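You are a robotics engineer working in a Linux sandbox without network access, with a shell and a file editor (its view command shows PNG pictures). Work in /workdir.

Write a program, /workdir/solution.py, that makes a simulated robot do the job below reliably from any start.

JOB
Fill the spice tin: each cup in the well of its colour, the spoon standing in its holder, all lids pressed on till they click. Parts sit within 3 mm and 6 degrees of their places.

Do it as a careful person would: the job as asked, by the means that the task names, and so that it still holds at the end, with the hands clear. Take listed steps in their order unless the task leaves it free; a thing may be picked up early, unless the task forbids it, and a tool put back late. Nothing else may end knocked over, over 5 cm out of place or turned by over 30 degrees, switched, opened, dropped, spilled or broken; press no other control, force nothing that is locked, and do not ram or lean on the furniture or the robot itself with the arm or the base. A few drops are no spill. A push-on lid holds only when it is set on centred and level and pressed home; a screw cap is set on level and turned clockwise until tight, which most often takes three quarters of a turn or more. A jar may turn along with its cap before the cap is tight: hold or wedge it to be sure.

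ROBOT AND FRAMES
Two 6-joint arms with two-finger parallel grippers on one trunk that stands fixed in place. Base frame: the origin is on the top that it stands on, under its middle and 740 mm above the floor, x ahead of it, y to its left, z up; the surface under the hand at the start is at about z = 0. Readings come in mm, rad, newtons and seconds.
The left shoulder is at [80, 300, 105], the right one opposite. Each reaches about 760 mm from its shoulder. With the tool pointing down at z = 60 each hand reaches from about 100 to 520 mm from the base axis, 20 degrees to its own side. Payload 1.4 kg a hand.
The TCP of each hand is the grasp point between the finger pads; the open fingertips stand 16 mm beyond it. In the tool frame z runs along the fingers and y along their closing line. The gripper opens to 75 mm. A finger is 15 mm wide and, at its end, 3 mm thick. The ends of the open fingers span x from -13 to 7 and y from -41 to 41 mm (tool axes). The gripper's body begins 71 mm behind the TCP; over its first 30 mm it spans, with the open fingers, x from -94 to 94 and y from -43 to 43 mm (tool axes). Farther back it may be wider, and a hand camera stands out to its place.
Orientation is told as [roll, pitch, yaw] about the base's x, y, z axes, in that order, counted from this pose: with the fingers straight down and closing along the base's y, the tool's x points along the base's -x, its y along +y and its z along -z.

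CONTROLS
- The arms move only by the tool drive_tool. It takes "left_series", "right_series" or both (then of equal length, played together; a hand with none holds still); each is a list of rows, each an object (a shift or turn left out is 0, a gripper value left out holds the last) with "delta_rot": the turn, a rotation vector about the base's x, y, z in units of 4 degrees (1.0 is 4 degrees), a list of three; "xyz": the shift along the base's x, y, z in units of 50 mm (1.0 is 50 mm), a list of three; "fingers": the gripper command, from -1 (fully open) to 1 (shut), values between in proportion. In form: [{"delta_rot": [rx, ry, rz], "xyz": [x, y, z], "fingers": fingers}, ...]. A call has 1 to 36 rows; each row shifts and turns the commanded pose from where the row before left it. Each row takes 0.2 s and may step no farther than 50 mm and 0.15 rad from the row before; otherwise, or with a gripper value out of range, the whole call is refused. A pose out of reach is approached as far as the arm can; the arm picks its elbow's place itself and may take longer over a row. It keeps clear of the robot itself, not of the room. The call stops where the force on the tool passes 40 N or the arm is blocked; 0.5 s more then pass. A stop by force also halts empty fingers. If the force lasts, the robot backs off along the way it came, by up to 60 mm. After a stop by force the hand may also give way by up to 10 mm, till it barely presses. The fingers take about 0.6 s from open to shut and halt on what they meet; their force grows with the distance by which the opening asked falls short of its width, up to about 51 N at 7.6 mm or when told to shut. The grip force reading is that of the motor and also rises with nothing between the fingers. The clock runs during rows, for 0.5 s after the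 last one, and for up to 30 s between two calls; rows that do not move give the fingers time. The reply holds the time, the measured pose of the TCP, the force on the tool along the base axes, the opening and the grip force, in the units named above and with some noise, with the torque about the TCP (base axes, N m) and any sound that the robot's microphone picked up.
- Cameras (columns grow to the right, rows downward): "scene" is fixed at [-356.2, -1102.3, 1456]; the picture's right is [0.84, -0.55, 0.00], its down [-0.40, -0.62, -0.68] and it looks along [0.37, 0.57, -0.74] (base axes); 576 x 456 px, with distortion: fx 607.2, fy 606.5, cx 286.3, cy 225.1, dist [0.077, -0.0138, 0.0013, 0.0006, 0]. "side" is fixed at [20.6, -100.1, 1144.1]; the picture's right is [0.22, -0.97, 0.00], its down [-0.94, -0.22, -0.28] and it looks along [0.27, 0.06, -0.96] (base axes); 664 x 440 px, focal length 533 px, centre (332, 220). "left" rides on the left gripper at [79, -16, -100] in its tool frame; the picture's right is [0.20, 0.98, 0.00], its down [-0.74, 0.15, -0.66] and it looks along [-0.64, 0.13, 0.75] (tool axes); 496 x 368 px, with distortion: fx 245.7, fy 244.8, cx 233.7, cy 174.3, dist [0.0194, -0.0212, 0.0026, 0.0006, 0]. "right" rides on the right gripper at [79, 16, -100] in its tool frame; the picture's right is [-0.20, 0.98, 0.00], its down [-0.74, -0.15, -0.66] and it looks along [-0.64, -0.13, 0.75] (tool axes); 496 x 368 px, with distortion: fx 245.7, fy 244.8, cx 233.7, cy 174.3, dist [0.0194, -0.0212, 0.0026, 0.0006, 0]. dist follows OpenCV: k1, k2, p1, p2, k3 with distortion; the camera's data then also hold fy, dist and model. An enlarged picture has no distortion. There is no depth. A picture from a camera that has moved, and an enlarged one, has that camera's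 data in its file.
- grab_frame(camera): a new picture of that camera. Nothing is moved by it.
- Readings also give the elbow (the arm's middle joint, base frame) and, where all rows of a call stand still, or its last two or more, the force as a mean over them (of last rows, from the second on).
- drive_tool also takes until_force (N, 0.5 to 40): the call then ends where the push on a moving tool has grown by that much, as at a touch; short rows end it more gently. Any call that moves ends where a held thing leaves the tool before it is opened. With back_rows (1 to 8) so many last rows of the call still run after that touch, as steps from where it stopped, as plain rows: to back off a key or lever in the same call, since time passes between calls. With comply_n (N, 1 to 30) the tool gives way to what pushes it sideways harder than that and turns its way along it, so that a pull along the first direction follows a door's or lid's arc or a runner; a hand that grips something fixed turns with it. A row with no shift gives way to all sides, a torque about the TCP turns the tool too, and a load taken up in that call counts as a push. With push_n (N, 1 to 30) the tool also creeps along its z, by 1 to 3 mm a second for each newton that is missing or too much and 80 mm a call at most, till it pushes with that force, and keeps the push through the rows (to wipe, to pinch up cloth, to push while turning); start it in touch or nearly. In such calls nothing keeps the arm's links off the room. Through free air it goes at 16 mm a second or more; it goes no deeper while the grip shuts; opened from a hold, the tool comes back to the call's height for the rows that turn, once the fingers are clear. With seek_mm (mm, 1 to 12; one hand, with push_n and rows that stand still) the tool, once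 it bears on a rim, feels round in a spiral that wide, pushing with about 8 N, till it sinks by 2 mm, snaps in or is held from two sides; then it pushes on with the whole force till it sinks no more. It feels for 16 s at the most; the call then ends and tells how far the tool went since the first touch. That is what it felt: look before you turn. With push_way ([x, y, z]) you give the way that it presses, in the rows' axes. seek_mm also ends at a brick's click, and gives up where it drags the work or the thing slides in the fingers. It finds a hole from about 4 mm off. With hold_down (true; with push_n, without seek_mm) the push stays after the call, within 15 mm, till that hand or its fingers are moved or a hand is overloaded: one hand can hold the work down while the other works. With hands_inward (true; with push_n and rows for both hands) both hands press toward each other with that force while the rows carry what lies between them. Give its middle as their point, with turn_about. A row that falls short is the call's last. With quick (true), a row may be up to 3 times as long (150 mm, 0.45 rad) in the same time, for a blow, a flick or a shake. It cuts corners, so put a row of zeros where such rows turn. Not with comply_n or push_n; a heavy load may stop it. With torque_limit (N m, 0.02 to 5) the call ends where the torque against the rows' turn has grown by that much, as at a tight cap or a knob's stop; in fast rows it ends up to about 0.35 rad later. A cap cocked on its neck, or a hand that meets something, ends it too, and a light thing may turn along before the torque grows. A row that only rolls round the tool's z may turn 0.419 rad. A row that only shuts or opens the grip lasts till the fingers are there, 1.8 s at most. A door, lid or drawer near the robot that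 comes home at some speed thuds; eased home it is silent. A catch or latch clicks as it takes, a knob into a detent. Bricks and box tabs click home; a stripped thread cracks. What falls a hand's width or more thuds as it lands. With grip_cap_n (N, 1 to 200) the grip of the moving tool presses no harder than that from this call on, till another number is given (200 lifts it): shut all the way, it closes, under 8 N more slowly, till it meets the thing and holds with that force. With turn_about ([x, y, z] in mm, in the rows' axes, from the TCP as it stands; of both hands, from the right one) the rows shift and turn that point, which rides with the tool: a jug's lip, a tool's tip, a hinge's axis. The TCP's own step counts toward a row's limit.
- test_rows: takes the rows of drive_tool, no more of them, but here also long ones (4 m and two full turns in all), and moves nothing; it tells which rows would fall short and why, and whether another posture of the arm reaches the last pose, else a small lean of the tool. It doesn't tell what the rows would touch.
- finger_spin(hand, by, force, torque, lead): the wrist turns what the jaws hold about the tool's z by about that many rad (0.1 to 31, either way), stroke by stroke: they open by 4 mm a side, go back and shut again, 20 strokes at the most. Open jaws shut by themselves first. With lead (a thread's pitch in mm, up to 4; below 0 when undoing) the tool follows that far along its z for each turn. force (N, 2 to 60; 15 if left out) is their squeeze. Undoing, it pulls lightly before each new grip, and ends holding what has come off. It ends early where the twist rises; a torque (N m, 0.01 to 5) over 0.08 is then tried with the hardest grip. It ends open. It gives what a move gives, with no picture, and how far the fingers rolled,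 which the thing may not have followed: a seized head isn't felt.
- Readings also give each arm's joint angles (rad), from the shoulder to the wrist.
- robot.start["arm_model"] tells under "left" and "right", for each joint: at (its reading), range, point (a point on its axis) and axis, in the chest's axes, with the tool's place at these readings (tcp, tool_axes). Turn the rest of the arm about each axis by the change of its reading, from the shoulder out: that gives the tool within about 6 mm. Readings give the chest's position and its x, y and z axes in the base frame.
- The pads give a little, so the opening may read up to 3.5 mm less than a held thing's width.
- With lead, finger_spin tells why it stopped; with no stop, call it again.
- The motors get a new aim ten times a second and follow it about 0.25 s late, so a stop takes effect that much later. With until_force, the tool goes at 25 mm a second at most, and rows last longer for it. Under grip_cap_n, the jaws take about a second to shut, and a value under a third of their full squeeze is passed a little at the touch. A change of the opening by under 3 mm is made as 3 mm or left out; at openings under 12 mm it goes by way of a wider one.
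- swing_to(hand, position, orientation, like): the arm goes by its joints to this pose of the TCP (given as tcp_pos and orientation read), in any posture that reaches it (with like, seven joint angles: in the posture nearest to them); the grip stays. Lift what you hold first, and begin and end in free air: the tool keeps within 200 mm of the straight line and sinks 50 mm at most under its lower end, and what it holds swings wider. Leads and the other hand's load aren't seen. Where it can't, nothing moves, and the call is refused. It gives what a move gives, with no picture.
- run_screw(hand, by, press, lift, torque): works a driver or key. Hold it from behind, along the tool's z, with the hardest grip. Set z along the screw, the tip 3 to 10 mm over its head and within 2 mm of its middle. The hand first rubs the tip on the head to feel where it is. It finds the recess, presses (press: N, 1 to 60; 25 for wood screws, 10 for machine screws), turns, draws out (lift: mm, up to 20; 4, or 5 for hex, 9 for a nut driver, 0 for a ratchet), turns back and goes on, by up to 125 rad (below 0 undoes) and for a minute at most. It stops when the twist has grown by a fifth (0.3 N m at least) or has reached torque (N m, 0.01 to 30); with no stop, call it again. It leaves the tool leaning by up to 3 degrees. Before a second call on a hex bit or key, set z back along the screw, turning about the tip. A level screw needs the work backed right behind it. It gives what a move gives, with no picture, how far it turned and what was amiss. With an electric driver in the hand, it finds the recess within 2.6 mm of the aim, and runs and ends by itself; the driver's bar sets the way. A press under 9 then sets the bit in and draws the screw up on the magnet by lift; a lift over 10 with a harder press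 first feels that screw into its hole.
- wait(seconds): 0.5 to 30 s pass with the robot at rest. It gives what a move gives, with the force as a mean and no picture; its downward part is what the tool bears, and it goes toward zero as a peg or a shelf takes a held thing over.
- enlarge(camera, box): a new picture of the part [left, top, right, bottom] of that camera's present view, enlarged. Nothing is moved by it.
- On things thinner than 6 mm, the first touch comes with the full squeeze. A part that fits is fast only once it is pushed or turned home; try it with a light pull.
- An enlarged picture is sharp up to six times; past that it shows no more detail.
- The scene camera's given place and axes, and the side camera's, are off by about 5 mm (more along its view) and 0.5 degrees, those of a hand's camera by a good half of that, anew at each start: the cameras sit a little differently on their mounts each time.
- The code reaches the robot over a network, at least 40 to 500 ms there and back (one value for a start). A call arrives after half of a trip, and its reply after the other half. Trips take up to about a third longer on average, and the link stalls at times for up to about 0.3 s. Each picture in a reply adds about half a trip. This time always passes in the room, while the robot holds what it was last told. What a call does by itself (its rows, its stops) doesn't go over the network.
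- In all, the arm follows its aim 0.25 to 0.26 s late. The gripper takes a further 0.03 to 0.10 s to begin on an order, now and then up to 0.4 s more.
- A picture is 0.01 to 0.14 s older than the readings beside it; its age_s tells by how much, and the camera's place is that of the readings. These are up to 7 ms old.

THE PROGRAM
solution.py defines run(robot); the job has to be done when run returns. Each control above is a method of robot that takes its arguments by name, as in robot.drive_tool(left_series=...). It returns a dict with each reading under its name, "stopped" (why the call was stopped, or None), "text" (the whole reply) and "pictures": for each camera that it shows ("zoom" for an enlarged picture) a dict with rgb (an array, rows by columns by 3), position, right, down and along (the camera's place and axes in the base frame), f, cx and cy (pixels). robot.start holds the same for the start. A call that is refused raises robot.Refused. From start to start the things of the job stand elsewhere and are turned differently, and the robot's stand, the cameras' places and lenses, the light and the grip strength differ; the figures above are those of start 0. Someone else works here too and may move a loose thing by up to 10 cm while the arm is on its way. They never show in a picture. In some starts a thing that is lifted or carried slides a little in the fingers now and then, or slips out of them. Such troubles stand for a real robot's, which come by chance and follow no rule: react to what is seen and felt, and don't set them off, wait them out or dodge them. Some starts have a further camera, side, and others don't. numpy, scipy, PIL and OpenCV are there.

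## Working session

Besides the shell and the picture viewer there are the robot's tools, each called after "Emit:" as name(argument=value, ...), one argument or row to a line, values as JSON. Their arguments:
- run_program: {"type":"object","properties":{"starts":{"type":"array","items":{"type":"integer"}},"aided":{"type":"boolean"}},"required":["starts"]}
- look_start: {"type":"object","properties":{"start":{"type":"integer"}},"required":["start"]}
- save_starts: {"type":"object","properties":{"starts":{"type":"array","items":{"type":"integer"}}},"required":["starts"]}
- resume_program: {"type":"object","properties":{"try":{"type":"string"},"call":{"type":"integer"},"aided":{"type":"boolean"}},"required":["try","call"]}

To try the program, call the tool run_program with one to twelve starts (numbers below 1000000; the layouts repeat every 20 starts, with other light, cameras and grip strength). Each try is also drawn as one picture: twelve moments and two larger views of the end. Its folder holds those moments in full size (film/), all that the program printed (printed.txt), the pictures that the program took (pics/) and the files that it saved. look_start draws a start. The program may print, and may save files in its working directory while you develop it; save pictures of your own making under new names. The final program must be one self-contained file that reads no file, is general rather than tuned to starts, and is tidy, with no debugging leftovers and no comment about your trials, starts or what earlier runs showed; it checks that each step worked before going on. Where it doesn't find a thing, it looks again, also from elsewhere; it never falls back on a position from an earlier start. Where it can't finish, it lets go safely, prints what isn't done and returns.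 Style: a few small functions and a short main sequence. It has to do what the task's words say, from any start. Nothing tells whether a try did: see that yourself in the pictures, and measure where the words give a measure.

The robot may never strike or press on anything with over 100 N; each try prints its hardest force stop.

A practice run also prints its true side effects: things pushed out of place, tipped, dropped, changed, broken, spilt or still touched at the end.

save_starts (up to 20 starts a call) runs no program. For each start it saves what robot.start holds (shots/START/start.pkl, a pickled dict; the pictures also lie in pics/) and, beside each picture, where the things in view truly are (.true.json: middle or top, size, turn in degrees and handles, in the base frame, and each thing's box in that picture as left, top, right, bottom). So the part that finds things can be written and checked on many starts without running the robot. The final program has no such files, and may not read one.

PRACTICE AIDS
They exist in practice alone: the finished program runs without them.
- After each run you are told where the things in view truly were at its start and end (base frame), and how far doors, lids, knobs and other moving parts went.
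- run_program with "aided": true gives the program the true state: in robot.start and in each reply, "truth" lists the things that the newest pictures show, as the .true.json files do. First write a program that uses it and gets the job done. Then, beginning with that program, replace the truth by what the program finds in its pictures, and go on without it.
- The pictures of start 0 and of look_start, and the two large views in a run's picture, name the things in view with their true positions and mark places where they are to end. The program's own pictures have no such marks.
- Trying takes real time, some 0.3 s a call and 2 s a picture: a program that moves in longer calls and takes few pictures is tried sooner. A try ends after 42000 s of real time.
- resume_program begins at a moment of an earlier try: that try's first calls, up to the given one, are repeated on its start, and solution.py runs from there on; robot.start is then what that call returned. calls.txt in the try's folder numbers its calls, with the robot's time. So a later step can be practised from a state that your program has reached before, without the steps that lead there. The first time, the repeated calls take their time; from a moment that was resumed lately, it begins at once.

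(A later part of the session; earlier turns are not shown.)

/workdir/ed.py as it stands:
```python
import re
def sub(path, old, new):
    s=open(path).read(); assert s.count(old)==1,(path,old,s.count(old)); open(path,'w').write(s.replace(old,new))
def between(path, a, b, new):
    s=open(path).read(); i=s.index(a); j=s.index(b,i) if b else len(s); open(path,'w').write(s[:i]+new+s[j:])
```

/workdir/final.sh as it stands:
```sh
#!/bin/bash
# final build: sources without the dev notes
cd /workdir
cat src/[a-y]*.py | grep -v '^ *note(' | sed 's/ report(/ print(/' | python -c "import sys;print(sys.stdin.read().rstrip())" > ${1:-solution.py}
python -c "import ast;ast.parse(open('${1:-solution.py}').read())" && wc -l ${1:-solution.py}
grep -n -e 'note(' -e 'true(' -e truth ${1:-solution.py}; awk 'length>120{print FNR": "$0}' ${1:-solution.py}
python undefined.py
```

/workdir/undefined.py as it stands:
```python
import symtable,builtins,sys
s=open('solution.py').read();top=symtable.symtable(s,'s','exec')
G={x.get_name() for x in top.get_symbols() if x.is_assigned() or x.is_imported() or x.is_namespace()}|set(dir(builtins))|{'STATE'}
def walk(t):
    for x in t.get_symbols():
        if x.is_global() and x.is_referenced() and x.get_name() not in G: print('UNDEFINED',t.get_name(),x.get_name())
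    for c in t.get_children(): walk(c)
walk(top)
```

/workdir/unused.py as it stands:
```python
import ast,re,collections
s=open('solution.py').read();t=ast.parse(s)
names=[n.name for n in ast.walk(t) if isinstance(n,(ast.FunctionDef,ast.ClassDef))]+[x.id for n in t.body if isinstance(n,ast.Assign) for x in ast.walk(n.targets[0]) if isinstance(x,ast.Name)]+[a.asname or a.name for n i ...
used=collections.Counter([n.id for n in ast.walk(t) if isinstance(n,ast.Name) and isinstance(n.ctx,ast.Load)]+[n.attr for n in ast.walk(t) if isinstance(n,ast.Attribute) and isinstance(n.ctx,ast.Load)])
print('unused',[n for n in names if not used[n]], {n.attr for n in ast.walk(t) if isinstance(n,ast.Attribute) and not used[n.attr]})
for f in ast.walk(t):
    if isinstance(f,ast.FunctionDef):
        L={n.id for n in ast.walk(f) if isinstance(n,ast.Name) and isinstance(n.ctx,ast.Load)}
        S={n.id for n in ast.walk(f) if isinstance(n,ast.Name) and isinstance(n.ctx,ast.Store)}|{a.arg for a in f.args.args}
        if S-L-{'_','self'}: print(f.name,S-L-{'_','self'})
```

```bash
cd /workdir && grep -h "support" runs/041_start*/printed.txt | head -20; grep -h "support" runs/041_start*/printed.txt | wc -l; python stats.py 041 | tail -40
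```

```text
0
click big [('10', 2), ('16', 7), ('22', 1)]
click lid [('10', 56), ('16', 11), ('22', 3)]
mouth big [(1, 2), (2, 6), (3, 2)]
mouth cup [(1, 8), (2, 56), (3, 6)]
mouth lid [(1, 18), (2, 44), (3, 5), (4, 2), (5, 1)]
mouth spoon [(1, 4), (2, 5), (4, 1)]
over [(1, 133), (2, 89), (3, 21), (4, 1)]
sunk big [(1, 10)]
sunk cup [(1, 70)]
sunk lid [(1, 66), (2, 3), (3, 1)]
sunk spoon [(1, 10)]
down_-z med -0.1 [(1.7, '041s131[505]'), (1.8, '041s131[293]'), (3.6, '041s132[107]')]
down_y med 0.7 [(2.5, '041s131[864]'), (2.6, '041s131[185]'), (2.7, '041s135[140]')]
down_z med 0.1 [(5.0, '041s135[323]'), (5.0, '041s139[239]'), (7.5, '041s131[622]')]
grip_x w0 med 1.6 [(1.9, '041s135[70]'), (2.4, '041s131[66]'), (3.6, '041s139[66]')]
grip_x w1 med 1.0 [(3.0, '041s131[867]'), (3.1, '041s132[681]'), (3.1, '041s139[583]')]
grip_x w2 med 0.4 [(0.8, '041s131[908]'), (0.8, '041s132[821]'), (1.7, '041s136[901]')]
grip_x w5 med 1.1 [(2.7, '041s132[390]'), (2.7, '041s139[150]'), (3.1, '041s131[339]')]
grip_z w0 med 0.4 [(0.7, '041s138[66]'), (1.4, '041s134[66]'), (1.7, '041s136[66]')]
grip_z w1 med 0.1 [(2.2, '041s134[584]'), (2.3, '041s137[489]'), (2.5, '041s139[776]')]
grip_z w2 med 0.7 [(0.9, '041s138[847]'), (1.0, '041s139[871]'), (1.9, '041s132[821]')]
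grip_z w5 med -0.8 [(2.1, '041s134[237]'), (2.2, '041s131[236]'), (2.3, '041s139[412]')]
mouths med 2.0 [(4.0, '041s136[126]'), (4.0, '041s145[688]'), (5.0, '041s132[591]')]
pressF med 17.2 [(22.4, '041s145[686]'), (22.5, '041s133[552]'), (24.8, '041s145[510]')]
sunk_F med 5.4 [(10.5, '041s139[370]'), (10.6, '041s133[449]'), (10.8, '041s145[666]')]
sunk_tilt med 0.5 [(2.1, '041s136[783]'), (2.3, '041s134[851]'), (4.3, '041s133[449]')]
```

```bash
cd /workdir && cat src/f_scene.py
```

```text
# ---------------------------------------------------------------- what is where

FARTHEST = 515.0          # x of the hands' reach; what shows beyond it is drawn on the instruction sheet


class Scene:
    """What the hands' cameras have seen so far."""

    def __init__(self, robot):
        self.robot, self.things, self.tin = robot, [], None
        self.left, self.right = Arm(robot, "left"), Arm(robot, "right")
        self.spots = set()           # places on the table and the left tray where a thing can be stood
        self.last_seen = {}          # by name: where a thing that has been lost was last seen
        self.last_look = {}          # for each arm: its place, and where it saw which loose things

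    def other(self, arm):
        return self.right if arm is self.left else self.left

    def loose(self, name=None):
        return [thing for thing in self.things if thing.parent is None and name in (None, thing.name)]

    def packed(self, name=None):
        return [thing for thing in self.things
                if thing.parent is not None and thing.rides_on(self.tin) and name in (None, thing.name)]

    def known(self, name):
        return [thing for thing in self.loose(name) if thing.proof]

    def forget(self, thing):
        """Note that a thing is lost. A tin with something in it stays in the scene till it is seen again."""
        thing.proof, self.last_seen[thing.name] = 0, thing.pose()[0]
        if not (thing is self.tin and self.packed()):
            self.things.remove(thing)

    def frame(self, arm):
        return View(arm, self.robot.grab_frame(camera=arm.side)["pictures"][arm.side])

    def close_up(self, view, points):
        """An enlarged picture of the part of a view that holds the points, in a list; none if they fill the view."""
        pixels, size = view.pixels(points), np.array(view.size)
        half = size * max((np.ptp(pixels, axis=0) / size).max() / 2, 0.1)
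        if half[0] > 0.4 * size[0]:
            return []
        middle = np.clip((pixels.min(0) + pixels.max(0)) / 2, half, size - half)
        box = [int(value) for value in np.r_[middle - half, middle + half]]
        return [View(view.parent, self.robot.enlarge(camera=view.parent.side, box=box)["pictures"]["zoom"])]

    def look(self, arm, closely=None):
        """Take a picture, bring the scene and the arm's pose up to date, and return the things that it shows."""
        arm.foresee()
        self.centre_cups()
        view, before = self.frame(arm), poses(self.things + [arm])
        shown = self.spot(view)
        shown += [thing for thing in self.loose() if thing not in shown and (
            apart(arm.place, thing.place) < thing.shape.radius + 20 or (closely and closely.rides_on(thing)))]
        shown += self.packed() * (self.tin in shown) + [arm.held] * bool(arm.held)
        views = [view] + (self.close_up(view, closely.corners(12)) if closely in shown else [])
        main = closely if closely in self.loose() else self.tin
        if main in shown and main in before:
            support = self.best_fit(views, shown, main, before[main], 4 if main is closely else 1)
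        else:
            support = fit(views, shown, self.freedom(arm, shown), self.things)
        seen = [thing for thing in shown if support[thing] > 0.4]
        note("support", closely and closely.name, support.get(closely, -1) * 100, "|", support.get(self.tin, -1) * 100, arm.held and arm.held.name)
        if main in shown and main not in seen:          # that casts doubt on the rest
            seen = [thing for thing in seen if support[thing] > 0.6 or thing is arm.held]
        standing = [thing for thing in seen if thing.parent is None]
        put({body: pose for body, pose in before.items() if body not in seen + [arm] * bool(standing)})
        for thing in self.loose():
            if thing in seen:
                thing.proof += support[thing]
            elif thing not in before or self.is_gone(thing, view, seen):
                self.forget(thing)
        self.tin = next(iter(self.loose("tin")), None)
        self.straighten(arm, standing)
        return seen

    def centre_cups(self):
        """A seated cup has little play in its well: draw it back toward the middle, so that errors do not add up."""
        for cup in self.packed():
            if cup.seated and cup.shape is CUP:
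                cup.place = at_height((cup.place + WELLS[cup.name]) / 2, cup.place[2])

    def best_fit(self, views, shown, main, was, least):
        """Edges can be taken for each other: fit from at least so many guesses, and more while the match is poor."""
        view, arm, freedom = views[0], views[0].parent, self.freedom(views[0].parent, shown)

        def as_spotted(stretch):
            eye = view.pose()[0]
            arm.place = arm.place + UP * stretch * (eye - main.place)[2]
            for thing in set(shown) & set(self.loose()):
                thing.place = thing.place + at_height(stretch * (thing.place - eye), 0)

        def as_before(tilt):
            put({main: was, arm: (arm.place, rot(tilt) @ arm.axes)})
            shift = seek(brass_only(view) if main.name == "spoon" else view, *open_edges(view, main, self.things), 24)
            main.place, arm.place = main.place + at_height(shift, 0), arm.place - shift[2] * UP

        guesses = [(as_spotted, 0), (as_before, 0 * UP), (as_spotted, -0.07), (as_spotted, 0.07)]
        start, results = poses(freedom), []
        for guess, amount in guesses + [(as_before, 0.05 * heading(way)) for way in range(0, 360, 90)]:
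            put(start)
            guess(amount)
            support = fit(views, shown, freedom, self.things)
            results.append(((support[main] + np.mean(list(support.values()))) / 2, support, poses(freedom)))
            match, support, best = max(results, key=lambda result: result[0])
            if len(results) >= least and match > 0.55:
                break
        put(best)
        return support

    def freedom(self, arm, shown):
        """How unsure the turn and the place of the hand and of each shown thing are."""
        tilt = min(0.2 + 2 * arm.moved(), 4)
        freedom = {arm: ([tilt, tilt, 0], [0, 0, 2 * tilt])}
        for thing in shown:
            if thing is arm.held:
                freedom[thing.parent] = [1, 1.5, 1], [2, 0.7, 2]
            elif thing.parent is None:
                freedom[thing] = [0, 0, 3 * (thing.name in ("tin", "spoon"))], [6, 6, 0]
            elif not thing.seated:
                freedom[thing] = [3, 3, 0], [2, 2, 3]
            elif thing.shape is CUP:
                freedom[thing] = [0, 0, 0], [0.7, 0.7, 0]
        return freedom

    def spot(self, view):
        """The loose things that a view seems to show, put where it shows them; new ones join the scene."""
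        low, high = Plan(view, 12), Plan(view, 46)
        cups, filled = high.discs(27.2), [thing.name for thing in self.packed()]
        tin = spot_tin([each for each in low.discs(25.7) if each[0] not in filled]
                       + [each for each in cups if each[0] in filled])
        tin = tin or (self.tin and spot_rim(Plan(view, 50), self.tin))
        spotted = [self.enter(tin, 1000)] if tin else []
        self.tin = next(iter(self.loose("tin")), None)
        cups = [Thing(name, CUP, at_height(place, TRAY), light=light) for name, place, light in cups]
        done = [thing.name for thing in self.packed() if thing.seated and thing.shape is not LID]
        for thing in cups + spot_small_things(low):
            top = thing.world(UP * thing.shape.height)[None]
            known = spotted + [each for each in self.things if each.parent or each is self.tin]
            if thing.name not in done and thing.place[0] < FARTHEST and not any(
                    each.overlaps(thing) or each.hides(top, low.eye, 3)[0] for each in known):
                spotted.append(self.enter(thing, 1000 if thing.name == "spoon" else 45))
        return spotted

    def enter(self, thing, reach):
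        """The known thing that a spotted one is, or else that one. A cup is named by its least shaded view."""
        for known in sorted(self.loose(), key=lambda each: apart(each.place, thing.place)):
            within = reach if known.name == thing.name else 28 * (known.shape is thing.shape)
            if apart(known.place, thing.place) < within:
                known.place, known.axes = at_height(thing.place, known.place[2]), thing.axes
                known.light, known.name = max((known.light, known.name), (thing.light, thing.name))
                return known
        self.things.append(thing)
        return thing

    def is_gone(self, thing, view, seen):
        """Whether a thing that the view does not show ought to have been in it."""
        points, eye = thing.corners(3), view.pose()[0]
        plain = (unit(eye - thing.place)[2] > 0.7 and view.shows(points).all()
                 and not any(each.hides(points, eye, 3).any() for each in self.things if each is not thing))
        return thing is not self.tin and (plain or any(each.overlaps(thing) for each in seen))

    def straighten(self, arm, seen):
        """Correct the hand's yaw by how standing things seem to drift sideways as it travels."""
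        was, places = self.last_look.get(arm, (None, {}))
        drifts = [thing.place - places[thing] for thing in seen if thing in places]
        if drifts and np.linalg.norm(np.median(drifts, axis=0)) < 4 + 0.1 * apart(arm.place, was):
            sideways = np.cross(UP, arm.place - was)
            gain = arm.yaw_doubt / (arm.yaw_doubt * sideways @ sideways + 3.0 ** 2)
            turn = rot(UP * gain * (sideways @ np.median(drifts, axis=0)))
            arm.yaw_doubt = arm.yaw_doubt * (1 - gain * sideways @ sideways) + 0.002 ** 2
            for body in [arm] + seen:
                body.place, body.axes = arm.place + turn @ (body.place - arm.place), turn @ body.axes
        arm.learn(min(sum(thing.shape.radius for thing in seen) / 100, 1))
        self.last_look[arm] = arm.place, {thing: thing.place for thing in seen}
```

```bash
cd /workdir && cat ns.py; ls runs/041_start133 | head -20; head -c 1500 runs/041_start133/printed.txt; cat src/z_dev.py
```

```text
import sys,re,glob
run=glob.glob('runs/'+sys.argv[1].replace('s','_start'))[0];lo,hi=int(sys.argv[2]),int(sys.argv[3]);skip=sys.argv[4].split(',') if len(sys.argv)>4 else ['settled','REPLY','support']
for l in open(run+'/notes.txt'):
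    m=re.match(r'\[(\d+)\] (\S+)',l)
    if m and lo<=int(m[1])<=hi and m[2] not in skip: print(l.rstrip()[:130].replace(', ',','))
calls.txt
film
film.png
log00.part
log01.part
log02.part
notes.txt
pics
printed.txt
solution.py
[336] TROUBLE the fennel cup: the fennel is not to be seen
[813] END []
import pickle
LOG=[]
class Spy:
    """dev only: records every call"""
    def __init__(s,robot): s.r=robot; s.start=robot.start; s.Refused=robot.Refused; s.tag=''; s.scene=None; s.n=0; s.first=0
    def __getattr__(s,name):
        f=getattr(s.r,name)
        def call(**kw):
            r=f(**kw);s.n+=1;SPY[0]=s
            st=snap(s.scene) if name=='grab_frame' and s.scene else None
            LOG.append(dict(name=name,kw=kw,tag=s.tag,r={k:({c:dict(p,rgb=cv2.imencode('.png',p['rgb'])[1]) for c,p in v.items()} if k=='pictures' and v else v) for k,v in r.items()},state=st))
            if r.get('stopped') or (name=='drive_tool' and any(w in r['text'].lower() for w in('click','sound','thud','heard'))): note('REPLY',r.get('stopped'),r.get('heard'))
            return r
        return call
    def save(s,**extra):
        b=pickle.dumps(dict(log=LOG,start=s.start,first=s.first,**extra))
        for i in range(0,len(b),35000000): open('log%02d.part'%(i//35000000),'wb').write(b[i:i+35000000])
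SPY=[None]
def snap(S):
    ix={id(t):i for i,t in enumerate(S.things)}
    def par(t):
        p=t.parent
        return None if p is None else ix[id(p)] if id(p) in ix else (p.parent.side,p.place.copy(),p.axes.copy())
    return dict(spots=set(S.spots),more=[(t.light,t.proof,t.seated) for t in S.things],gain={a.side:a.gain for a in(S.left,S.right)},things=[(t.name,t.place.copy(),t.axes.copy(),par(t)) for t in S.things],arms={a.side:(a.skew,a.shift,a.mount,a.yaw_doubt,a.slack.copy(),(S.last_look.get(a,[None])[0],a.looked)) for a in(S.left,S.right)},sums={a.side:a.tilt_sums.copy() for a in(S.left,S.right)})
def note(*a):
    t=' '.join(map(str,['[%d]'%(SPY[0].n if SPY[0] else 0),*[np.round(x,1).tolist() if isinstance(x,(np.ndarray,float)) else x for x in a]]))
    if SPY[0]: open('notes.txt','a').write(t+'\n')
    if not SPY[0] or a[0] in('TROUBLE','END'): print(t[:150],flush=True)
def report(t): note("TROUBLE",t[13:])
def restore(S,st):
    A={'left':S.left,'right':S.right};S.things=[]
    for n,p,a,par in st['things']:
        sh={'tin':TIN,'lid':LID,'big lid':BIG_LID,'spoon':SPOON}.get(n,CUP);S.things.append(Thing(n,sh,p,a) if n!='spoon' else Spoon(n,SPOON if par is not None else SPOON_IN_STAND,p,a))
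    for a in A.values(): a.held=None
    S.spots=st.get('spots',set())
    for i,t in enumerate(S.things): t.light,t.proof,t.seated=st['more'][i] if 'more' in st else (0.,2.,isinstance(st['things'][i][3],int))
    for t,(n,p,a,par) in zip(S.things,st['things']):
        if isinstance(par,int): t.parent=S.things[par]
        elif par: t.parent=Body(par[1],par[2],A[par[0]]);A[par[0]].held=t
    S.tin=next(iter(S.loose('tin')),None)
    for s,a in A.items():
        a.skew,a.shift,a.mount,a.yaw_doubt,a.slack,ll=st['arms'][s];a.place,a.axes=a.read_tcp+a.shift,a.skew@a.read_axes
        S.last_look.pop(a,None)
        if 'gain' in st: a.gain=st['gain'][s]
        a.looked=np.full(6,np.inf) if ll[1] is None else ll[1]
        if ll[0] is not None: S.last_look[a]=(ll[0],{})
        a.tilt_sums=st['sums'][s].copy() if 'sums' in st else np.r_[np.c_[1e3*np.eye(2),np.zeros((2,6)),1e3*rotvec(a.skew)[:2]],1e6*np.eye(8,9)[2:]]
def begin(robot):
    robot=Spy(robot)
    if 'STATE' in globals(): robot.start={**STATE['start'],**robot.start};robot.n=robot.first=STATE['call']
    S=Scene(robot);robot.scene=S
    if 'STATE' in globals(): restore(S,STATE['state'])
    return robot,S
def true(S,thing):
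    T=[l['r'] for l in LOG[-3:] if 'truth' in l['r']]
    if not T: return ''
    T=T[-1]['truth'];tin=[t for t in T if t['name']=='round spice tin']
    if not tin: return ''
    c,A=np.array(tin[0]['centre']),turned(tin[0]['yaw']+90)
    L=sorted([t for t in T if thing.name in t['name'].replace('clear ','') and apart(t['centre'],c)<110],key=lambda t:apart(t['centre'],thing.pose()[0]))[:1]
    return ' '.join('TRUE %s z%g t%s'%(((t['centre']-c)@A)[:2].round(1).tolist(),t['foot_top_z'][0],t.get('tilt')) for t in L)
```

```bash
cd /workdir && cat > t35.py <<'E'
import glob,re,numpy as np,collections
D=collections.defaultdict(list)
for f in sorted(glob.glob('runs/041_start*/notes.txt')):
    for l in open(f):
        m=re.match(r'\[(\d+)\] support (.*?) (-?[\d.]+) \| (-?[\d.]+) (.*)',l)
        if m:
            D[(m[2], 'held' if m[5].strip()!='None' else 'empty')].append((float(m[3]),float(m[4]),f[14:17],m[1],m[5].strip()))
for k,v in D.items():
    a=np.array([x[0] for x in v]);print(k,len(v),np.percentile(a,[0,2,10,50,90]).round(0))
v=sorted([x for k in D if k[0]=='tin' for x in D[k]])
print(v[:15])
E
python t35.py
```

```text
('None', 'empty') 136 [-100. -100. -100. -100. -100.]
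('spoon', 'empty') 45 [75. 77. 79. 80. 82.]
('spoon', 'held') 10 [55. 55. 57. 58. 66.]
('None', 'held') 319 [-100. -100. -100. -100. -100.]
('tin', 'held') 10 [78. 78. 78. 80. 81.]
('tin', 'empty') 10 [73. 73. 74. 77. 81.]
('turmeric', 'empty') 76 [65. 68. 70. 75. 83.]
('turmeric', 'held') 58 [73. 74. 75. 78. 83.]
('urad', 'empty') 71 [58. 67. 69. 77. 84.]
('urad', 'held') 60 [70. 70. 73. 80. 83.]
('mustard', 'empty') 38 [66. 67. 69. 75. 81.]
('mustard', 'held') 46 [71. 71. 72. 77. 83.]
('chilli', 'empty') 68 [67. 68. 69. 76. 82.]
('chilli', 'held') 60 [71. 72. 74. 78. 83.]
('cumin', 'empty') 35 [52. 62. 69. 73. 80.]
('cumin', 'held') 52 [72. 72. 75. 79. 84.]
('fennel', 'empty') 78 [34. 69. 70. 77. 84.]
('fennel', 'held') 62 [75. 75. 77. 81. 86.]
('masoor', 'empty') 66 [67. 69. 70. 77. 81.]
('masoor', 'held') 57 [68. 71. 72. 78. 81.]
('lid', 'empty') 335 [56. 58. 61. 66. 73.]
('lid', 'held') 386 [56. 59. 63. 71. 79.]
('big lid', 'empty') 24 [78. 79. 80. 82. 83.]
('big lid', 'held') 50 [72. 75. 76. 80. 83.]
[(73.2, 73.2, '136', '75', 'None'), (73.6, 73.6, '134', '75', 'None'), (74.9, 74.9, '139', '75', 'None'), (77.1, 77.1, '138', '75', 'None'), (77.2, 77.2, '133', '75', 'None'), (77.7, 77.7, '145', '83', 'None'), (78.2, 78.2, '137', '79', 'spoon'), (78.3, 78.3, '145', '79', 'spoon'), (78.4, 78.4, '132', '75', 'None'), (79.3, 79.3, '133', '71', 'spoon'), (79.5, 79.5, '138', '71', 'spoon'), (79.6, 79.6, '134', '71', 'spoon'), (79.6, 79.6, '135', '79', 'None'), (79.6, 79.6, '136', '71', 'spoon'), (79.8, 79.8, '135', '75', 'spoon')]
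```

```bash
cd /workdir && cat >> t35.py <<'E'
print('--- tin support')
for k,v in D.items():
    a=np.array([x[1] for x in v if x[1]>=0])
    if len(a): print(k,len(a),np.percentile(a,[0,2,10,50,90]).round(0))
v=sorted([(x[1],k)+x[2:] for k in D for x in D[k] if x[1]>=0])
print(np.histogram([x[0] for x in v],bins=range(0,101,5)))
print([x for x in v if 38<x[0]<55])
E
python t35.py | sed -n '/--- tin/,$p'; grep -n "closely=\|look(.*tin" src/g_handle.py src/h_job.py src/m_main.py
```

```text
--- tin support
('None', 'empty') 28 [59. 59. 66. 75. 80.]
('spoon', 'empty') 10 [74. 74. 75. 78. 81.]
('None', 'held') 10 [65. 66. 67. 76. 77.]
('tin', 'held') 10 [78. 78. 78. 80. 81.]
('tin', 'empty') 10 [73. 73. 74. 77. 81.]
('turmeric', 'empty') 10 [72. 72. 73. 76. 78.]
('turmeric', 'held') 38 [73. 74. 75. 77. 80.]
('urad', 'empty') 11 [69. 69. 69. 71. 76.]
('urad', 'held') 39 [68. 68. 72. 79. 82.]
('mustard', 'empty') 10 [67. 67. 67. 70. 76.]
('mustard', 'held') 36 [61. 65. 69. 73. 79.]
('chilli', 'empty') 10 [68. 68. 70. 74. 78.]
('chilli', 'held') 42 [67. 67. 70. 75. 80.]
('cumin', 'empty') 10 [65. 66. 69. 73. 79.]
('cumin', 'held') 42 [70. 71. 72. 74. 80.]
('fennel', 'empty') 11 [75. 75. 75. 78. 83.]
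('fennel', 'held') 41 [71. 72. 74. 78. 82.]
('masoor', 'empty') 10 [67. 67. 69. 73. 79.]
('masoor', 'held') 40 [69. 70. 70. 76. 80.]
('lid', 'empty') 9 [65. 65. 65. 72. 76.]
('lid', 'held') 279 [61. 63. 65. 71. 77.]
('big lid', 'held') 40 [53. 54. 55. 60. 66.]
(array([  0,   0,   0,   0,   0,   0,   0,   0,   0,   0,   5,  17,  43,
       138, 247, 223,  73,   0,   0,   0]), array([  0,   5,  10,  15,  20,  25,  30,  35,  40,  45,  50,  55,  60,
        65,  70,  75,  80,  85,  90,  95, 100]))
[(53.4, ('big lid', 'held'), '134', '897', 'big lid'), (54.2, ('big lid', 'held'), '136', '920', 'big lid'), (54.5, ('big lid', 'held'), '139', '883', 'big lid'), (54.8, ('big lid', 'held'), '134', '909', 'big lid'), (54.9, ('big lid', 'held'), '136', '913', 'big lid')]
src/h_job.py:205:    overlook(scene, arm, tin, tin.world(HOLDER), 170)
src/h_job.py:209:    overlook(scene, helper, tin, mouth, 170, yaw_of(grasp.leave) + across)
```

```bash
cd /workdir && python - <<'E'
from ed import sub
sub('src/f_scene.py','if support[thing] > 0.4]','if support[thing] > (0.47 if thing is main else 0.4)]')
E
./final.sh && python unused.py && cp solution.py final_v3.py
```

```text
1479 solution.py
unused ['run'] set()
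edges {'eye'}
```

Emit:
run_program(
  starts=[200,201,202,203,204,205,206,207,208,209],
)

```text
start 200: the program ran to its end; ended at 1559 s after 948 calls; force stops 0; side effects: none; picture: runs/042_start200/film.png
truly, at the start (base frame, mm): round spice tin middle [377.0, -86.0, 25.0], turned -84.0 degrees; little brass spoon middle [447.0, 369.0, 30.0], turned -90.0 degrees; mustard cup middle [237.0, 94.0, 25.0], turned -90.0 degrees; masoor cup middle [237.0, 186.0, 25.0], turned -90.0 degrees; turmeric cup middle [238.0, 278.0, 25.0], turned -90.0 degrees; fennel cup middle [239.0, 370.0, 25.0], turned -90.0 degrees; cumin cup middle [341.0, 94.0, 25.0], turned -90.0 degrees; chilli cup middle [341.0, 186.0, 25.0], turned -90.0 degrees; urad cup middle [342.0, 278.0, 25.0], turned -90.0 degrees; clear cup lid middle [343.0, 370.0, 16.0], turned -90.0 degrees; clear cup lid middle [445.0, 93.0, 16.0], turned -90.0 degrees; clear cup lid middle [445.0, 185.0, 16.0], turned -90.0 degrees; clear cup lid middle [446.0, 277.0, 16.0], turned -90.0 degrees; clear cup lid middle [221.0, -308.0, 16.0], turned -84.0 degrees; clear cup lid middle [324.0, -297.0, 16.0], turned -84.0 degrees; clear cup lid middle [427.0, -285.0, 16.0], turned -84.0 degrees
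truly, at the end (base frame, mm): round spice tin middle [379.0, -87.0, 25.0], turned -85.0 degrees; little brass spoon middle [460.0, -80.0, 38.0], turned -32.0 degrees; mustard cup middle [430.0, -51.0, 25.0], turned -105.0 degrees; masoor cup middle [325.0, -60.0, 25.0], turned 141.0 degrees; turmeric cup middle [379.0, -87.0, 25.0], turned 161.0 degrees; fennel cup middle [375.0, -26.0, 25.0], turned -151.0 degrees; cumin cup middle [330.0, -123.0, 25.0], turned -124.0 degrees; chilli cup middle [384.0, -148.0, 25.0], turned -134.0 degrees; urad cup middle [434.0, -113.0, 25.0], turned 140.0 degrees; clear cup lid middle [375.0, -26.0, 53.0], turned 161.0 degrees; clear cup lid middle [430.0, -51.0, 53.0], turned -165.0 degrees; clear cup lid middle [384.0, -148.0, 53.0], turned 173.0 degrees; clear cup lid middle [330.0, -123.0, 53.0], turned 167.0 degrees; clear cup lid middle [325.0, -60.0, 53.0], turned -17.0 degrees; clear cup lid middle [379.0, -87.0, 53.0], turned -49.0 degrees; clear cup lid middle [434.0, -113.0, 53.0], turned -59.0 degrees
The tin is filled and closed.

start 201: the program ran to its end; ended at 1258 s after 800 calls; force stops 0; side effects: none; picture: runs/042_start201/film.png
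truly, at the start (base frame, mm): round spice tin middle [345.0, -199.0, 25.0], turned -89.0 degrees; little brass spoon middle [412.0, 263.0, 30.0], turned -89.0 degrees; mustard cup middle [207.0, -16.0, 25.0], turned -89.0 degrees; masoor cup middle [206.0, 76.0, 25.0], turned -89.0 degrees; turmeric cup middle [205.0, 168.0, 25.0], turned -89.0 degrees; fennel cup middle [203.0, 260.0, 25.0], turned -89.0 degrees; cumin cup middle [311.0, -14.0, 25.0], turned -89.0 degrees; chilli cup middle [310.0, 78.0, 25.0], turned -89.0 degrees; urad cup middle [309.0, 170.0, 25.0], turned -89.0 degrees; clear cup lid middle [307.0, 262.0, 16.0], turned -89.0 degrees; clear cup lid middle [415.0, -13.0, 16.0], turned -89.0 degrees; clear cup lid middle [414.0, 79.0, 16.0], turned -89.0 degrees; clear cup lid middle [413.0, 171.0, 16.0], turned -89.0 degrees; clear cup lid middle [197.0, -387.0, 16.0], turned -92.0 degrees; clear cup lid middle [301.0, -391.0, 16.0], turned -92.0 degrees; clear cup lid middle [405.0, -394.0, 16.0], turned -92.0 degrees
truly, at the end (base frame, mm): round spice tin middle [261.0, -183.0, 25.0], turned -89.0 degrees; little brass spoon middle [342.0, -182.0, 38.0], turned -35.0 degrees; mustard cup middle [313.0, -151.0, 25.0], turned -104.0 degrees; masoor cup middle [208.0, -154.0, 25.0], turned 176.0 degrees; turmeric cup middle [260.0, -183.0, 25.0], turned -136.0 degrees; fennel cup middle [261.0, -122.0, 25.0], turned -116.0 degrees; cumin cup middle [208.0, -215.0, 25.0], turned -126.0 degrees; chilli cup middle [262.0, -244.0, 25.0], turned -72.0 degrees; urad cup middle [315.0, -213.0, 25.0], turned 178.0 degrees; clear cup lid middle [208.0, -154.0, 53.0], turned -159.0 degrees; clear cup lid middle [262.0, -244.0, 53.0], turned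 -132.0 degrees; clear cup lid middle [208.0, -215.0, 53.0], turned -171.0 degrees; clear cup lid middle [261.0, -122.0, 53.0], turned -144.0 degrees; clear cup lid middle [260.0, -183.0, 53.0], turned -13.0 degrees; clear cup lid middle [315.0, -213.0, 53.0], turned -54.0 degrees; clear cup lid middle [313.0, -151.0, 53.0], turned -46.0 degrees
Trouble with the chilli cup: the chilli does not sit right
The tin is filled and closed.

start 202: the program ran to its end; ended at 1910 s after 958 calls; force stops 0; side effects: none; picture: runs/042_start202/film.png
truly, at the start (base frame, mm): round spice tin middle [393.0, -106.0, 25.0], turned -80.0 degrees; little brass spoon middle [450.0, 373.0, 30.0], turned -88.0 degrees; mustard cup middle [252.0, 90.0, 25.0], turned -88.0 degrees; masoor cup middle [248.0, 182.0, 25.0], turned -88.0 degrees; turmeric cup middle [245.0, 274.0, 25.0], turned -88.0 degrees; fennel cup middle [241.0, 366.0, 25.0], turned -88.0 degrees; cumin cup middle [356.0, 94.0, 25.0], turned -88.0 degrees; chilli cup middle [352.0, 186.0, 25.0], turned -88.0 degrees; urad cup middle [349.0, 278.0, 25.0], turned -88.0 degrees; clear cup lid middle [345.0, 369.0, 16.0], turned -88.0 degrees; clear cup lid middle [460.0, 98.0, 16.0], turned -88.0 degrees; clear cup lid middle [456.0, 189.0, 16.0], turned -88.0 degrees; clear cup lid middle [453.0, 281.0, 16.0], turned -88.0 degrees; clear cup lid middle [247.0, -294.0, 16.0], turned -92.0 degrees; clear cup lid middle [351.0, -297.0, 16.0], turned -92.0 degrees; clear cup lid middle [455.0, -300.0, 16.0], turned -92.0 degrees
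truly, at the end (base frame, mm): round spice tin middle [393.0, -105.0, 25.0], turned -80.0 degrees; little brass spoon middle [473.0, -91.0, 38.0], turned -28.0 degrees; mustard cup middle [440.0, -66.0, 25.0], turned -97.0 degrees; masoor cup middle [336.0, -86.0, 25.0], turned 143.0 degrees; turmeric cup middle [394.0, -106.0, 25.0], turned 167.0 degrees; fennel cup middle [382.0, -46.0, 25.0], turned -135.0 degrees; cumin cup middle [348.0, -144.0, 25.0], turned -170.0 degrees; chilli cup middle [405.0, -165.0, 25.0], turned -126.0 degrees; urad cup middle [451.0, -126.0, 25.0], turned 140.0 degrees; clear cup lid middle [382.0, -46.0, 53.0], turned 156.0 degrees; clear cup lid middle [440.0, -66.0, 53.0], turned -167.0 degrees; clear cup lid middle [405.0, -165.0, 53.0], turned 171.0 degrees; clear cup lid middle [348.0, -144.0, 53.0], turned 164.0 degrees; clear cup lid middle [336.0, -86.0, 53.0], turned -49.0 degrees; clear cup lid middle [394.0, -106.0, 53.0], turned -63.0 degrees; clear cup lid middle [451.0, -126.0, 53.0], turned -68.0 degrees
The tin is filled and closed.

start 203: the program ran to its end; ended at 1538 s after 862 calls; force stops 0; side effects: none; picture: runs/042_start203/film.png
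truly, at the start (base frame, mm): round spice tin middle [388.0, -107.0, 25.0], turned -91.0 degrees; little brass spoon middle [445.0, 349.0, 30.0], turned -89.0 degrees; mustard cup middle [240.0, 71.0, 25.0], turned -89.0 degrees; masoor cup middle [239.0, 163.0, 25.0], turned -89.0 degrees; turmeric cup middle [238.0, 255.0, 25.0], turned -89.0 degrees; fennel cup middle [237.0, 347.0, 25.0], turned -89.0 degrees; cumin cup middle [344.0, 72.0, 25.0], turned -89.0 degrees; chilli cup middle [343.0, 164.0, 25.0], turned -89.0 degrees; urad cup middle [342.0, 256.0, 25.0], turned -89.0 degrees; clear cup lid middle [341.0, 348.0, 16.0], turned -89.0 degrees; clear cup lid middle [448.0, 73.0, 16.0], turned -89.0 degrees; clear cup lid middle [447.0, 165.0, 16.0], turned -89.0 degrees; clear cup lid middle [446.0, 257.0, 16.0], turned -89.0 degrees; clear cup lid middle [251.0, -276.0, 16.0], turned -90.0 degrees; clear cup lid middle [355.0, -277.0, 16.0], turned -90.0 degrees; clear cup lid middle [459.0, -277.0, 16.0], turned -90.0 degrees
truly, at the end (base frame, mm): round spice tin middle [389.0, -107.0, 25.0], turned -91.0 degrees; little brass spoon middle [472.0, -108.0, 38.0], turned -38.0 degrees; mustard cup middle [443.0, -76.0, 25.0], turned -97.0 degrees; masoor cup middle [337.0, -75.0, 25.0], turned 168.0 degrees; turmeric cup middle [389.0, -106.0, 25.0], turned 172.0 degrees; fennel cup middle [390.0, -46.0, 25.0], turned -149.0 degrees; cumin cup middle [335.0, -136.0, 25.0], turned -129.0 degrees; chilli cup middle [387.0, -167.0, 25.0], turned -129.0 degrees; urad cup middle [440.0, -138.0, 25.0], turned 139.0 degrees; clear cup lid middle [337.0, -75.0, 53.0], turned 164.0 degrees; clear cup lid middle [387.0, -167.0, 53.0], turned -173.0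 degrees; clear cup lid middle [335.0, -136.0, 53.0], turned -174.0 degrees; clear cup lid middle [390.0, -46.0, 53.0], turned 178.0 degrees; clear cup lid middle [389.0, -106.0, 53.0], turned -61.0 degrees; clear cup lid middle [440.0, -138.0, 53.0], turned -72.0 degrees; clear cup lid middle [443.0, -76.0, 53.0], turned -64.0 degrees
The tin is filled and closed.

start 204: the program ran to its end; ended at 1099 s after 709 calls; force stops 0; side effects: none; picture: runs/042_start204/film.png
truly, at the start (base frame, mm): round spice tin middle [361.0, -272.0, 25.0], turned -89.0 degrees; little brass spoon middle [447.0, 208.0, 30.0], turned -88.0 degrees; mustard cup middle [250.0, -76.0, 25.0], turned -88.0 degrees; masoor cup middle [246.0, 16.0, 25.0], turned -88.0 degrees; turmeric cup middle [242.0, 108.0, 25.0], turned -88.0 degrees; fennel cup middle [239.0, 200.0, 25.0], turned -88.0 degrees; cumin cup middle [354.0, -72.0, 25.0], turned -88.0 degrees; chilli cup middle [350.0, 20.0, 25.0], turned -88.0 degrees; urad cup middle [346.0, 112.0, 25.0], turned -88.0 degrees; clear cup lid middle [343.0, 204.0, 16.0], turned -88.0 degrees; clear cup lid middle [458.0, -68.0, 16.0], turned -88.0 degrees; clear cup lid middle [454.0, 24.0, 16.0], turned -88.0 degrees; clear cup lid middle [450.0, 116.0, 16.0], turned -88.0 degrees; clear cup lid middle [240.0, -447.0, 16.0], turned -89.0 degrees; clear cup lid middle [344.0, -445.0, 16.0], turned -89.0 degrees; clear cup lid middle [448.0, -442.0, 16.0], turned -89.0 degrees
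truly, at the end (base frame, mm): round spice tin middle [364.0, -271.0, 25.0], turned -89.0 degrees; little brass spoon middle [445.0, -270.0, 38.0], turned -165.0 degrees; mustard cup middle [416.0, -239.0, 25.0], turned -85.0 degrees; masoor cup middle [311.0, -242.0, 25.0], turned -175.0 degrees; turmeric cup middle [364.0, -272.0, 25.0], turned -146.0 degrees; fennel cup middle [363.0, -211.0, 25.0], turned 122.0 degrees; cumin cup middle [312.0, -304.0, 25.0], turned -113.0 degrees; chilli cup middle [367.0, -333.0, 25.0], turned -63.0 degrees; urad cup middle [418.0, -301.0, 25.0], turned 178.0 degrees; clear cup lid middle [312.0, -304.0, 53.0], turned 174.0 degrees; clear cup lid middle [416.0, -239.0, 53.0], turned -108.0 degrees; clear cup lid middle [367.0, -333.0, 53.0], turned -173.0 degrees; clear cup lid middle [363.0, -211.0, 53.0], turned -161.0 degrees; clear cup lid middle [311.0, -242.0, 53.0], turned -36.0 degrees; clear cup lid middle [364.0, -272.0, 53.0], turned -56.0 degrees; clear cup lid middle [418.0, -301.0, 53.0], turned -71.0 degrees
The tin is filled and closed.

start 205: the program ran to its end; ended at 1785 s after 891 calls; force stops 0; side effects: none; picture: runs/042_start205/film.png
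truly, at the start (base frame, mm): round spice tin middle [378.0, -204.0, 25.0], turned -92.0 degrees; little brass spoon middle [468.0, 253.0, 30.0], turned -90.0 degrees; mustard cup middle [260.0, -23.0, 25.0], turned -90.0 degrees; masoor cup middle [260.0, 69.0, 25.0], turned -90.0 degrees; turmeric cup middle [260.0, 161.0, 25.0], turned -90.0 degrees; fennel cup middle [260.0, 253.0, 25.0], turned -90.0 degrees; cumin cup middle [364.0, -23.0, 25.0], turned -90.0 degrees; chilli cup middle [364.0, 69.0, 25.0], turned -90.0 degrees; urad cup middle [364.0, 161.0, 25.0], turned -90.0 degrees; clear cup lid middle [364.0, 253.0, 16.0], turned -90.0 degrees; clear cup lid middle [468.0, -23.0, 16.0], turned -90.0 degrees; clear cup lid middle [468.0, 69.0, 16.0], turned -90.0 degrees; clear cup lid middle [468.0, 161.0, 16.0], turned -90.0 degrees; clear cup lid middle [244.0, -387.0, 16.0], turned -87.0 degrees; clear cup lid middle [347.0, -382.0, 16.0], turned -87.0 degrees; clear cup lid middle [451.0, -377.0, 16.0], turned -87.0 degrees
truly, at the end (base frame, mm): round spice tin middle [380.0, -204.0, 25.0], turned -92.0 degrees; little brass spoon middle [461.0, -207.0, 38.0], turned -67.0 degrees; mustard cup middle [434.0, -175.0, 25.0], turned -94.0 degrees; masoor cup middle [328.0, -171.0, 25.0], turned 178.0 degrees; turmeric cup middle [381.0, -204.0, 25.0], turned -121.0 degrees; fennel cup middle [383.0, -143.0, 25.0], turned -92.0 degrees; cumin cup middle [325.0, -232.0, 25.0], turned -117.0 degrees; chilli cup middle [377.0, -265.0, 25.0], turned -69.0 degrees; urad cup middle [431.0, -236.0, 25.0], turned 164.0 degrees; clear cup lid middle [383.0, -143.0, 53.0], turned -165.0 degrees; clear cup lid middle [434.0, -175.0, 53.0], turned -143.0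 degrees; clear cup lid middle [377.0, -265.0, 53.0], turned -163.0 degrees; clear cup lid middle [325.0, -232.0, 53.0], turned -167.0 degrees; clear cup lid middle [328.0, -171.0, 53.0], turned -41.0 degrees; clear cup lid middle [381.0, -204.0, 53.0], turned -56.0 degrees; clear cup lid middle [431.0, -236.0, 53.0], turned -69.0 degrees
Trouble with the urad cup: stopped in row 10 (right hand): the held thing left the tool; the commanded pose is now the measured one
The tin is filled and closed.

start 206: the program ran to its end; ended at 995 s after 666 calls; force stops 0; side effects: none; picture: runs/042_start206/film.png
truly, at the start (base frame, mm): round spice tin middle [384.0, -300.0, 25.0], turned -88.0 degrees; little brass spoon middle [439.0, 176.0, 30.0], turned -87.0 degrees; mustard cup middle [245.0, -111.0, 25.0], turned -87.0 degrees; masoor cup middle [240.0, -19.0, 25.0], turned -87.0 degrees; turmeric cup middle [236.0, 73.0, 25.0], turned -87.0 degrees; fennel cup middle [231.0, 165.0, 25.0], turned -87.0 degrees; cumin cup middle [349.0, -105.0, 25.0], turned -87.0 degrees; chilli cup middle [344.0, -14.0, 25.0], turned -87.0 degrees; urad cup middle [339.0, 78.0, 25.0], turned -87.0 degrees; clear cup lid middle [335.0, 170.0, 16.0], turned -87.0 degrees; clear cup lid middle [453.0, -100.0, 16.0], turned -87.0 degrees; clear cup lid middle [448.0, -8.0, 16.0], turned -87.0 degrees; clear cup lid middle [443.0, 84.0, 16.0], turned -87.0 degrees; clear cup lid middle [243.0, -489.0, 16.0], turned -90.0 degrees; clear cup lid middle [347.0, -488.0, 16.0], turned -90.0 degrees; clear cup lid middle [451.0, -488.0, 16.0], turned -90.0 degrees
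truly, at the end (base frame, mm): round spice tin middle [385.0, -300.0, 25.0], turned -88.0 degrees; little brass spoon middle [468.0, -299.0, 38.0], turned -173.0 degrees; mustard cup middle [436.0, -268.0, 25.0], turned -83.0 degrees; masoor cup middle [330.0, -271.0, 25.0], turned -173.0 degrees; turmeric cup middle [385.0, -301.0, 25.0], turned -154.0 degrees; fennel cup middle [384.0, -240.0, 25.0], turned 150.0 degrees; cumin cup middle [333.0, -333.0, 25.0], turned -107.0 degrees; chilli cup middle [388.0, -362.0, 25.0], turned -60.0 degrees; urad cup middle [438.0, -329.0, 25.0], turned -147.0 degrees; clear cup lid middle [333.0, -333.0, 53.0], turned 168.0 degrees; clear cup lid middle [438.0, -329.0, 53.0], turned -119.0 degrees; clear cup lid middle [388.0, -362.0, 53.0], turned -138.0 degrees; clear cup lid middle [384.0, -240.0, 53.0], turned -168.0 degrees; clear cup lid middle [330.0, -271.0, 53.0], turned -37.0 degrees; clear cup lid middle [385.0, -301.0, 53.0], turned -53.0 degrees; clear cup lid middle [436.0, -268.0, 53.0], turned -59.0 degrees
The tin is filled and closed.

start 207: the program ran to its end; ended at 1412 s after 895 calls; force stops 0; side effects: none; picture: runs/042_start207/film.png
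truly, at the start (base frame, mm): round spice tin middle [332.0, -100.0, 25.0], turned -90.0 degrees; little brass spoon middle [408.0, 353.0, 30.0], turned -94.0 degrees; mustard cup middle [182.0, 93.0, 25.0], turned -94.0 degrees; masoor cup middle [188.0, 184.0, 25.0], turned -94.0 degrees; turmeric cup middle [194.0, 276.0, 25.0], turned -94.0 degrees; fennel cup middle [201.0, 368.0, 25.0], turned -94.0 degrees; cumin cup middle [285.0, 85.0, 25.0], turned -94.0 degrees; chilli cup middle [292.0, 177.0, 25.0], turned -94.0 degrees; urad cup middle [298.0, 269.0, 25.0], turned -94.0 degrees; clear cup lid middle [304.0, 361.0, 16.0], turned -94.0 degrees; clear cup lid middle [389.0, 78.0, 16.0], turned -94.0 degrees; clear cup lid middle [395.0, 170.0, 16.0], turned -94.0 degrees; clear cup lid middle [402.0, 262.0, 16.0], turned -94.0 degrees; clear cup lid middle [206.0, -277.0, 16.0], turned -94.0 degrees; clear cup lid middle [310.0, -285.0, 16.0], turned -94.0 degrees; clear cup lid middle [414.0, -293.0, 16.0], turned -94.0 degrees
truly, at the end (base frame, mm): round spice tin middle [333.0, -100.0, 25.0], turned -91.0 degrees; little brass spoon middle [416.0, -101.0, 38.0], turned -37.0 degrees; mustard cup middle [386.0, -71.0, 25.0], turned -121.0 degrees; masoor cup middle [279.0, -70.0, 25.0], turned 131.0 degrees; turmeric cup middle [334.0, -100.0, 25.0], turned 139.0 degrees; fennel cup middle [334.0, -40.0, 25.0], turned -168.0 degrees; cumin cup middle [280.0, -129.0, 25.0], turned -140.0 degrees; urad cup middle [387.0, -131.0, 25.0], turned 87.0 degrees; clear cup lid middle [334.0, -40.0, 53.0], turned 161.0 degrees; clear cup lid middle [386.0, -71.0, 53.0], turned -161.0 degrees; clear cup lid middle [280.0, -129.0, 53.0], turned 174.0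 degrees; clear cup lid middle [279.0, -70.0, 53.0], turned -31.0 degrees; clear cup lid middle [334.0, -100.0, 53.0], turned -64.0 degrees; clear cup lid middle [387.0, -131.0, 53.0], turned -69.0 degrees; big window lid middle [333.0, -100.0, 68.0], turned -23.0 degrees; grey tray middle [307.0, -425.0, 6.0], turned -94.0 degrees
Trouble with the turmeric cup: stopped in row 6 (left hand): the held thing left the tool; the commanded pose is now the measured one
Trouble with the turmeric cup: stopped in row 9 (right hand): the held thing left the tool; the commanded pose is now the measured one
Trouble with the fennel cup: stopped in row 6 (right hand): the held thing left the tool; the commanded pose is now the measured one
Trouble with the masoor cup: stopped in row 6 (right hand): the held thing left the tool; the commanded pose is now the measured one
Trouble with the big lid: stopped in row 7 (right hand): the held thing left the tool; the commanded pose is now the measured one
The tin is filled and closed.

start 208: the program ran to its end; ended at 2203 s after 1295 calls; force stops 0; side effects: none; picture: runs/042_start208/film.png
truly, at the start (base frame, mm): round spice tin middle [406.0, -83.0, 25.0], turned -88.0 degrees; little brass spoon middle [449.0, 377.0, 30.0], turned -88.0 degrees; mustard cup middle [252.0, 93.0, 25.0], turned -88.0 degrees; masoor cup middle [248.0, 185.0, 25.0], turned -88.0 degrees; turmeric cup middle [245.0, 277.0, 25.0], turned -88.0 degrees; fennel cup middle [241.0, 369.0, 25.0], turned -88.0 degrees; cumin cup middle [356.0, 97.0, 25.0], turned -88.0 degrees; chilli cup middle [352.0, 189.0, 25.0], turned -88.0 degrees; urad cup middle [348.0, 281.0, 25.0], turned -88.0 degrees; clear cup lid middle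 [345.0, 373.0, 16.0], turned -88.0 degrees; clear cup lid middle [460.0, 102.0, 16.0], turned -88.0 degrees; clear cup lid middle [456.0, 193.0, 16.0], turned -88.0 degrees; clear cup lid middle [452.0, 285.0, 16.0], turned -88.0 degrees; clear cup lid middle [246.0, -291.0, 16.0], turned -90.0 degrees; clear cup lid middle [350.0, -292.0, 16.0], turned -90.0 degrees; clear cup lid middle [454.0, -293.0, 16.0], turned -90.0 degrees
truly, at the end (base frame, mm): round spice tin middle [408.0, -83.0, 25.0], turned -89.0 degrees; little brass spoon middle [489.0, -81.0, 38.0], turned -36.0 degrees; mustard cup middle [462.0, -51.0, 25.0], turned -97.0 degrees; masoor cup middle [354.0, -54.0, 25.0], turned 134.0 degrees; turmeric cup middle [408.0, -84.0, 25.0], turned 165.0 degrees; fennel cup middle [407.0, -22.0, 25.0], turned -152.0 degrees; cumin cup middle [355.0, -115.0, 25.0], turned -125.0 degrees; chilli cup middle [410.0, -145.0, 25.0], turned -133.0 degrees; urad cup middle [462.0, -114.0, 25.0], turned 123.0 degrees; clear cup lid middle [410.0, -145.0, 53.0], turned 138.0 degrees; clear cup lid middle [408.0, -84.0, 53.0], turned -167.0 degrees; clear cup lid middle [462.0, -114.0, 53.0], turned 174.0 degrees; clear cup lid middle [462.0, -51.0, 53.0], turned 166.0 degrees; clear cup lid middle [354.0, -54.0, 53.0], turned -44.0 degrees; clear cup lid middle [407.0, -22.0, 53.0], turned -52.0 degrees; clear cup lid middle [355.0, -115.0, 53.0], turned -59.0 degrees
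Trouble with the urad cup: the urad is not to be seen
Trouble with the lid of the mustard cup: the lid does not go in
Trouble with the lid of the mustard cup: the lid does not go in
Trouble with the lid of the mustard cup: the lid does not go in
Trouble with the lid of the mustard cup: the lid does not go in
The tin is filled and closed.

start 209: the program ran to its end; ended at 1350 s after 830 calls; force stops 0; side effects: none; picture: runs/042_start209/film.png
truly, at the start (base frame, mm): round spice tin middle [404.0, -248.0, 25.0], turned -88.0 degrees; little brass spoon middle [464.0, 210.0, 30.0], turned -92.0 degrees; mustard cup middle [243.0, -56.0, 25.0], turned -92.0 degrees; masoor cup middle [247.0, 36.0, 25.0], turned -92.0 degrees; turmeric cup middle [251.0, 127.0, 25.0], turned -92.0 degrees; fennel cup middle [255.0, 219.0, 25.0], turned -92.0 degrees; cumin cup middle [347.0, -61.0, 25.0], turned -92.0 degrees; chilli cup middle [351.0, 31.0, 25.0], turned -92.0 degrees; urad cup middle [355.0, 123.0, 25.0], turned -92.0 degrees; clear cup lid middle [359.0, 215.0, 16.0], turned -92.0 degrees; clear cup lid middle [451.0, -65.0, 16.0], turned -92.0 degrees; clear cup lid middle [455.0, 27.0, 16.0], turned -92.0 degrees; clear cup lid middle [459.0, 118.0, 16.0], turned -92.0 degrees; clear cup lid middle [260.0, -425.0, 16.0], turned -90.0 degrees; clear cup lid middle [364.0, -425.0, 16.0], turned -90.0 degrees; clear cup lid middle [468.0, -425.0, 16.0], turned -90.0 degrees
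truly, at the end (base frame, mm): round spice tin middle [404.0, -248.0, 25.0], turned -88.0 degrees; little brass spoon middle [486.0, -247.0, 38.0], turned -172.0 degrees; mustard cup middle [456.0, -215.0, 25.0], turned -97.0 degrees; masoor cup middle [350.0, -219.0, 25.0], turned -179.0 degrees; turmeric cup middle [403.0, -247.0, 25.0], turned -148.0 degrees; fennel cup middle [403.0, -185.0, 25.0], turned 110.0 degrees; cumin cup middle [352.0, -280.0, 25.0], turned -121.0 degrees; chilli cup middle [406.0, -309.0, 25.0], turned -70.0 degrees; urad cup middle [457.0, -276.0, 25.0], turned -171.0 degrees; clear cup lid middle [403.0, -185.0, 53.0], turned -171.0 degrees; clear cup lid middle [456.0, -215.0, 53.0], turned -112.0 degrees; clear cup lid middle [406.0, -309.0, 53.0], turned -170.0 degrees; clear cup lid middle [352.0, -280.0, 53.0], turned -179.0 degrees; clear cup lid middle [350.0, -219.0, 53.0], turned -45.0 degrees; clear cup lid middle [403.0, -247.0, 53.0], turned -61.0 degrees; clear cup lid middle [457.0, -276.0, 53.0], turned -70.0 degrees
The tin is filled and closed.
```

```bash
cd /workdir; ls runs/042_start207 runs/042_start207/film; ls runs/042_start207/pics | tail -5; python -c "
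from PIL import Image
print(Image.open('runs/042_start207/film.png').size)
import glob
for f in sorted(glob.glob('runs/042_start207/film/*')): print(f,Image.open(f).size)"
```

```text
runs/042_start207:
calls.txt
film
film.png
pics
printed.txt
solution.py

runs/042_start207/film:
00_0s.png
01_43s.png
02_98s.png
03_148s.png
04_235s.png
05_329s.png
06_514s.png
07_709s.png
08_877s.png
09_1028s.png
10_1271s.png
11_1412s.png
941_right.png
947_right.json
947_right.png
949_right.json
949_right.png
(1280, 1000)
runs/042_start207/film/00_0s.png (640, 400)
runs/042_start207/film/01_43s.png (640, 400)
runs/042_start207/film/02_98s.png (640, 400)
runs/042_start207/film/03_148s.png (640, 400)
runs/042_start207/film/04_235s.png (640, 400)
runs/042_start207/film/05_329s.png (640, 400)
runs/042_start207/film/06_514s.png (640, 400)
runs/042_start207/film/07_709s.png (640, 400)
runs/042_start207/film/08_877s.png (640, 400)
runs/042_start207/film/09_1028s.png (640, 400)
runs/042_start207/film/10_1271s.png (640, 400)
runs/042_start207/film/11_1412s.png (640, 400)
```

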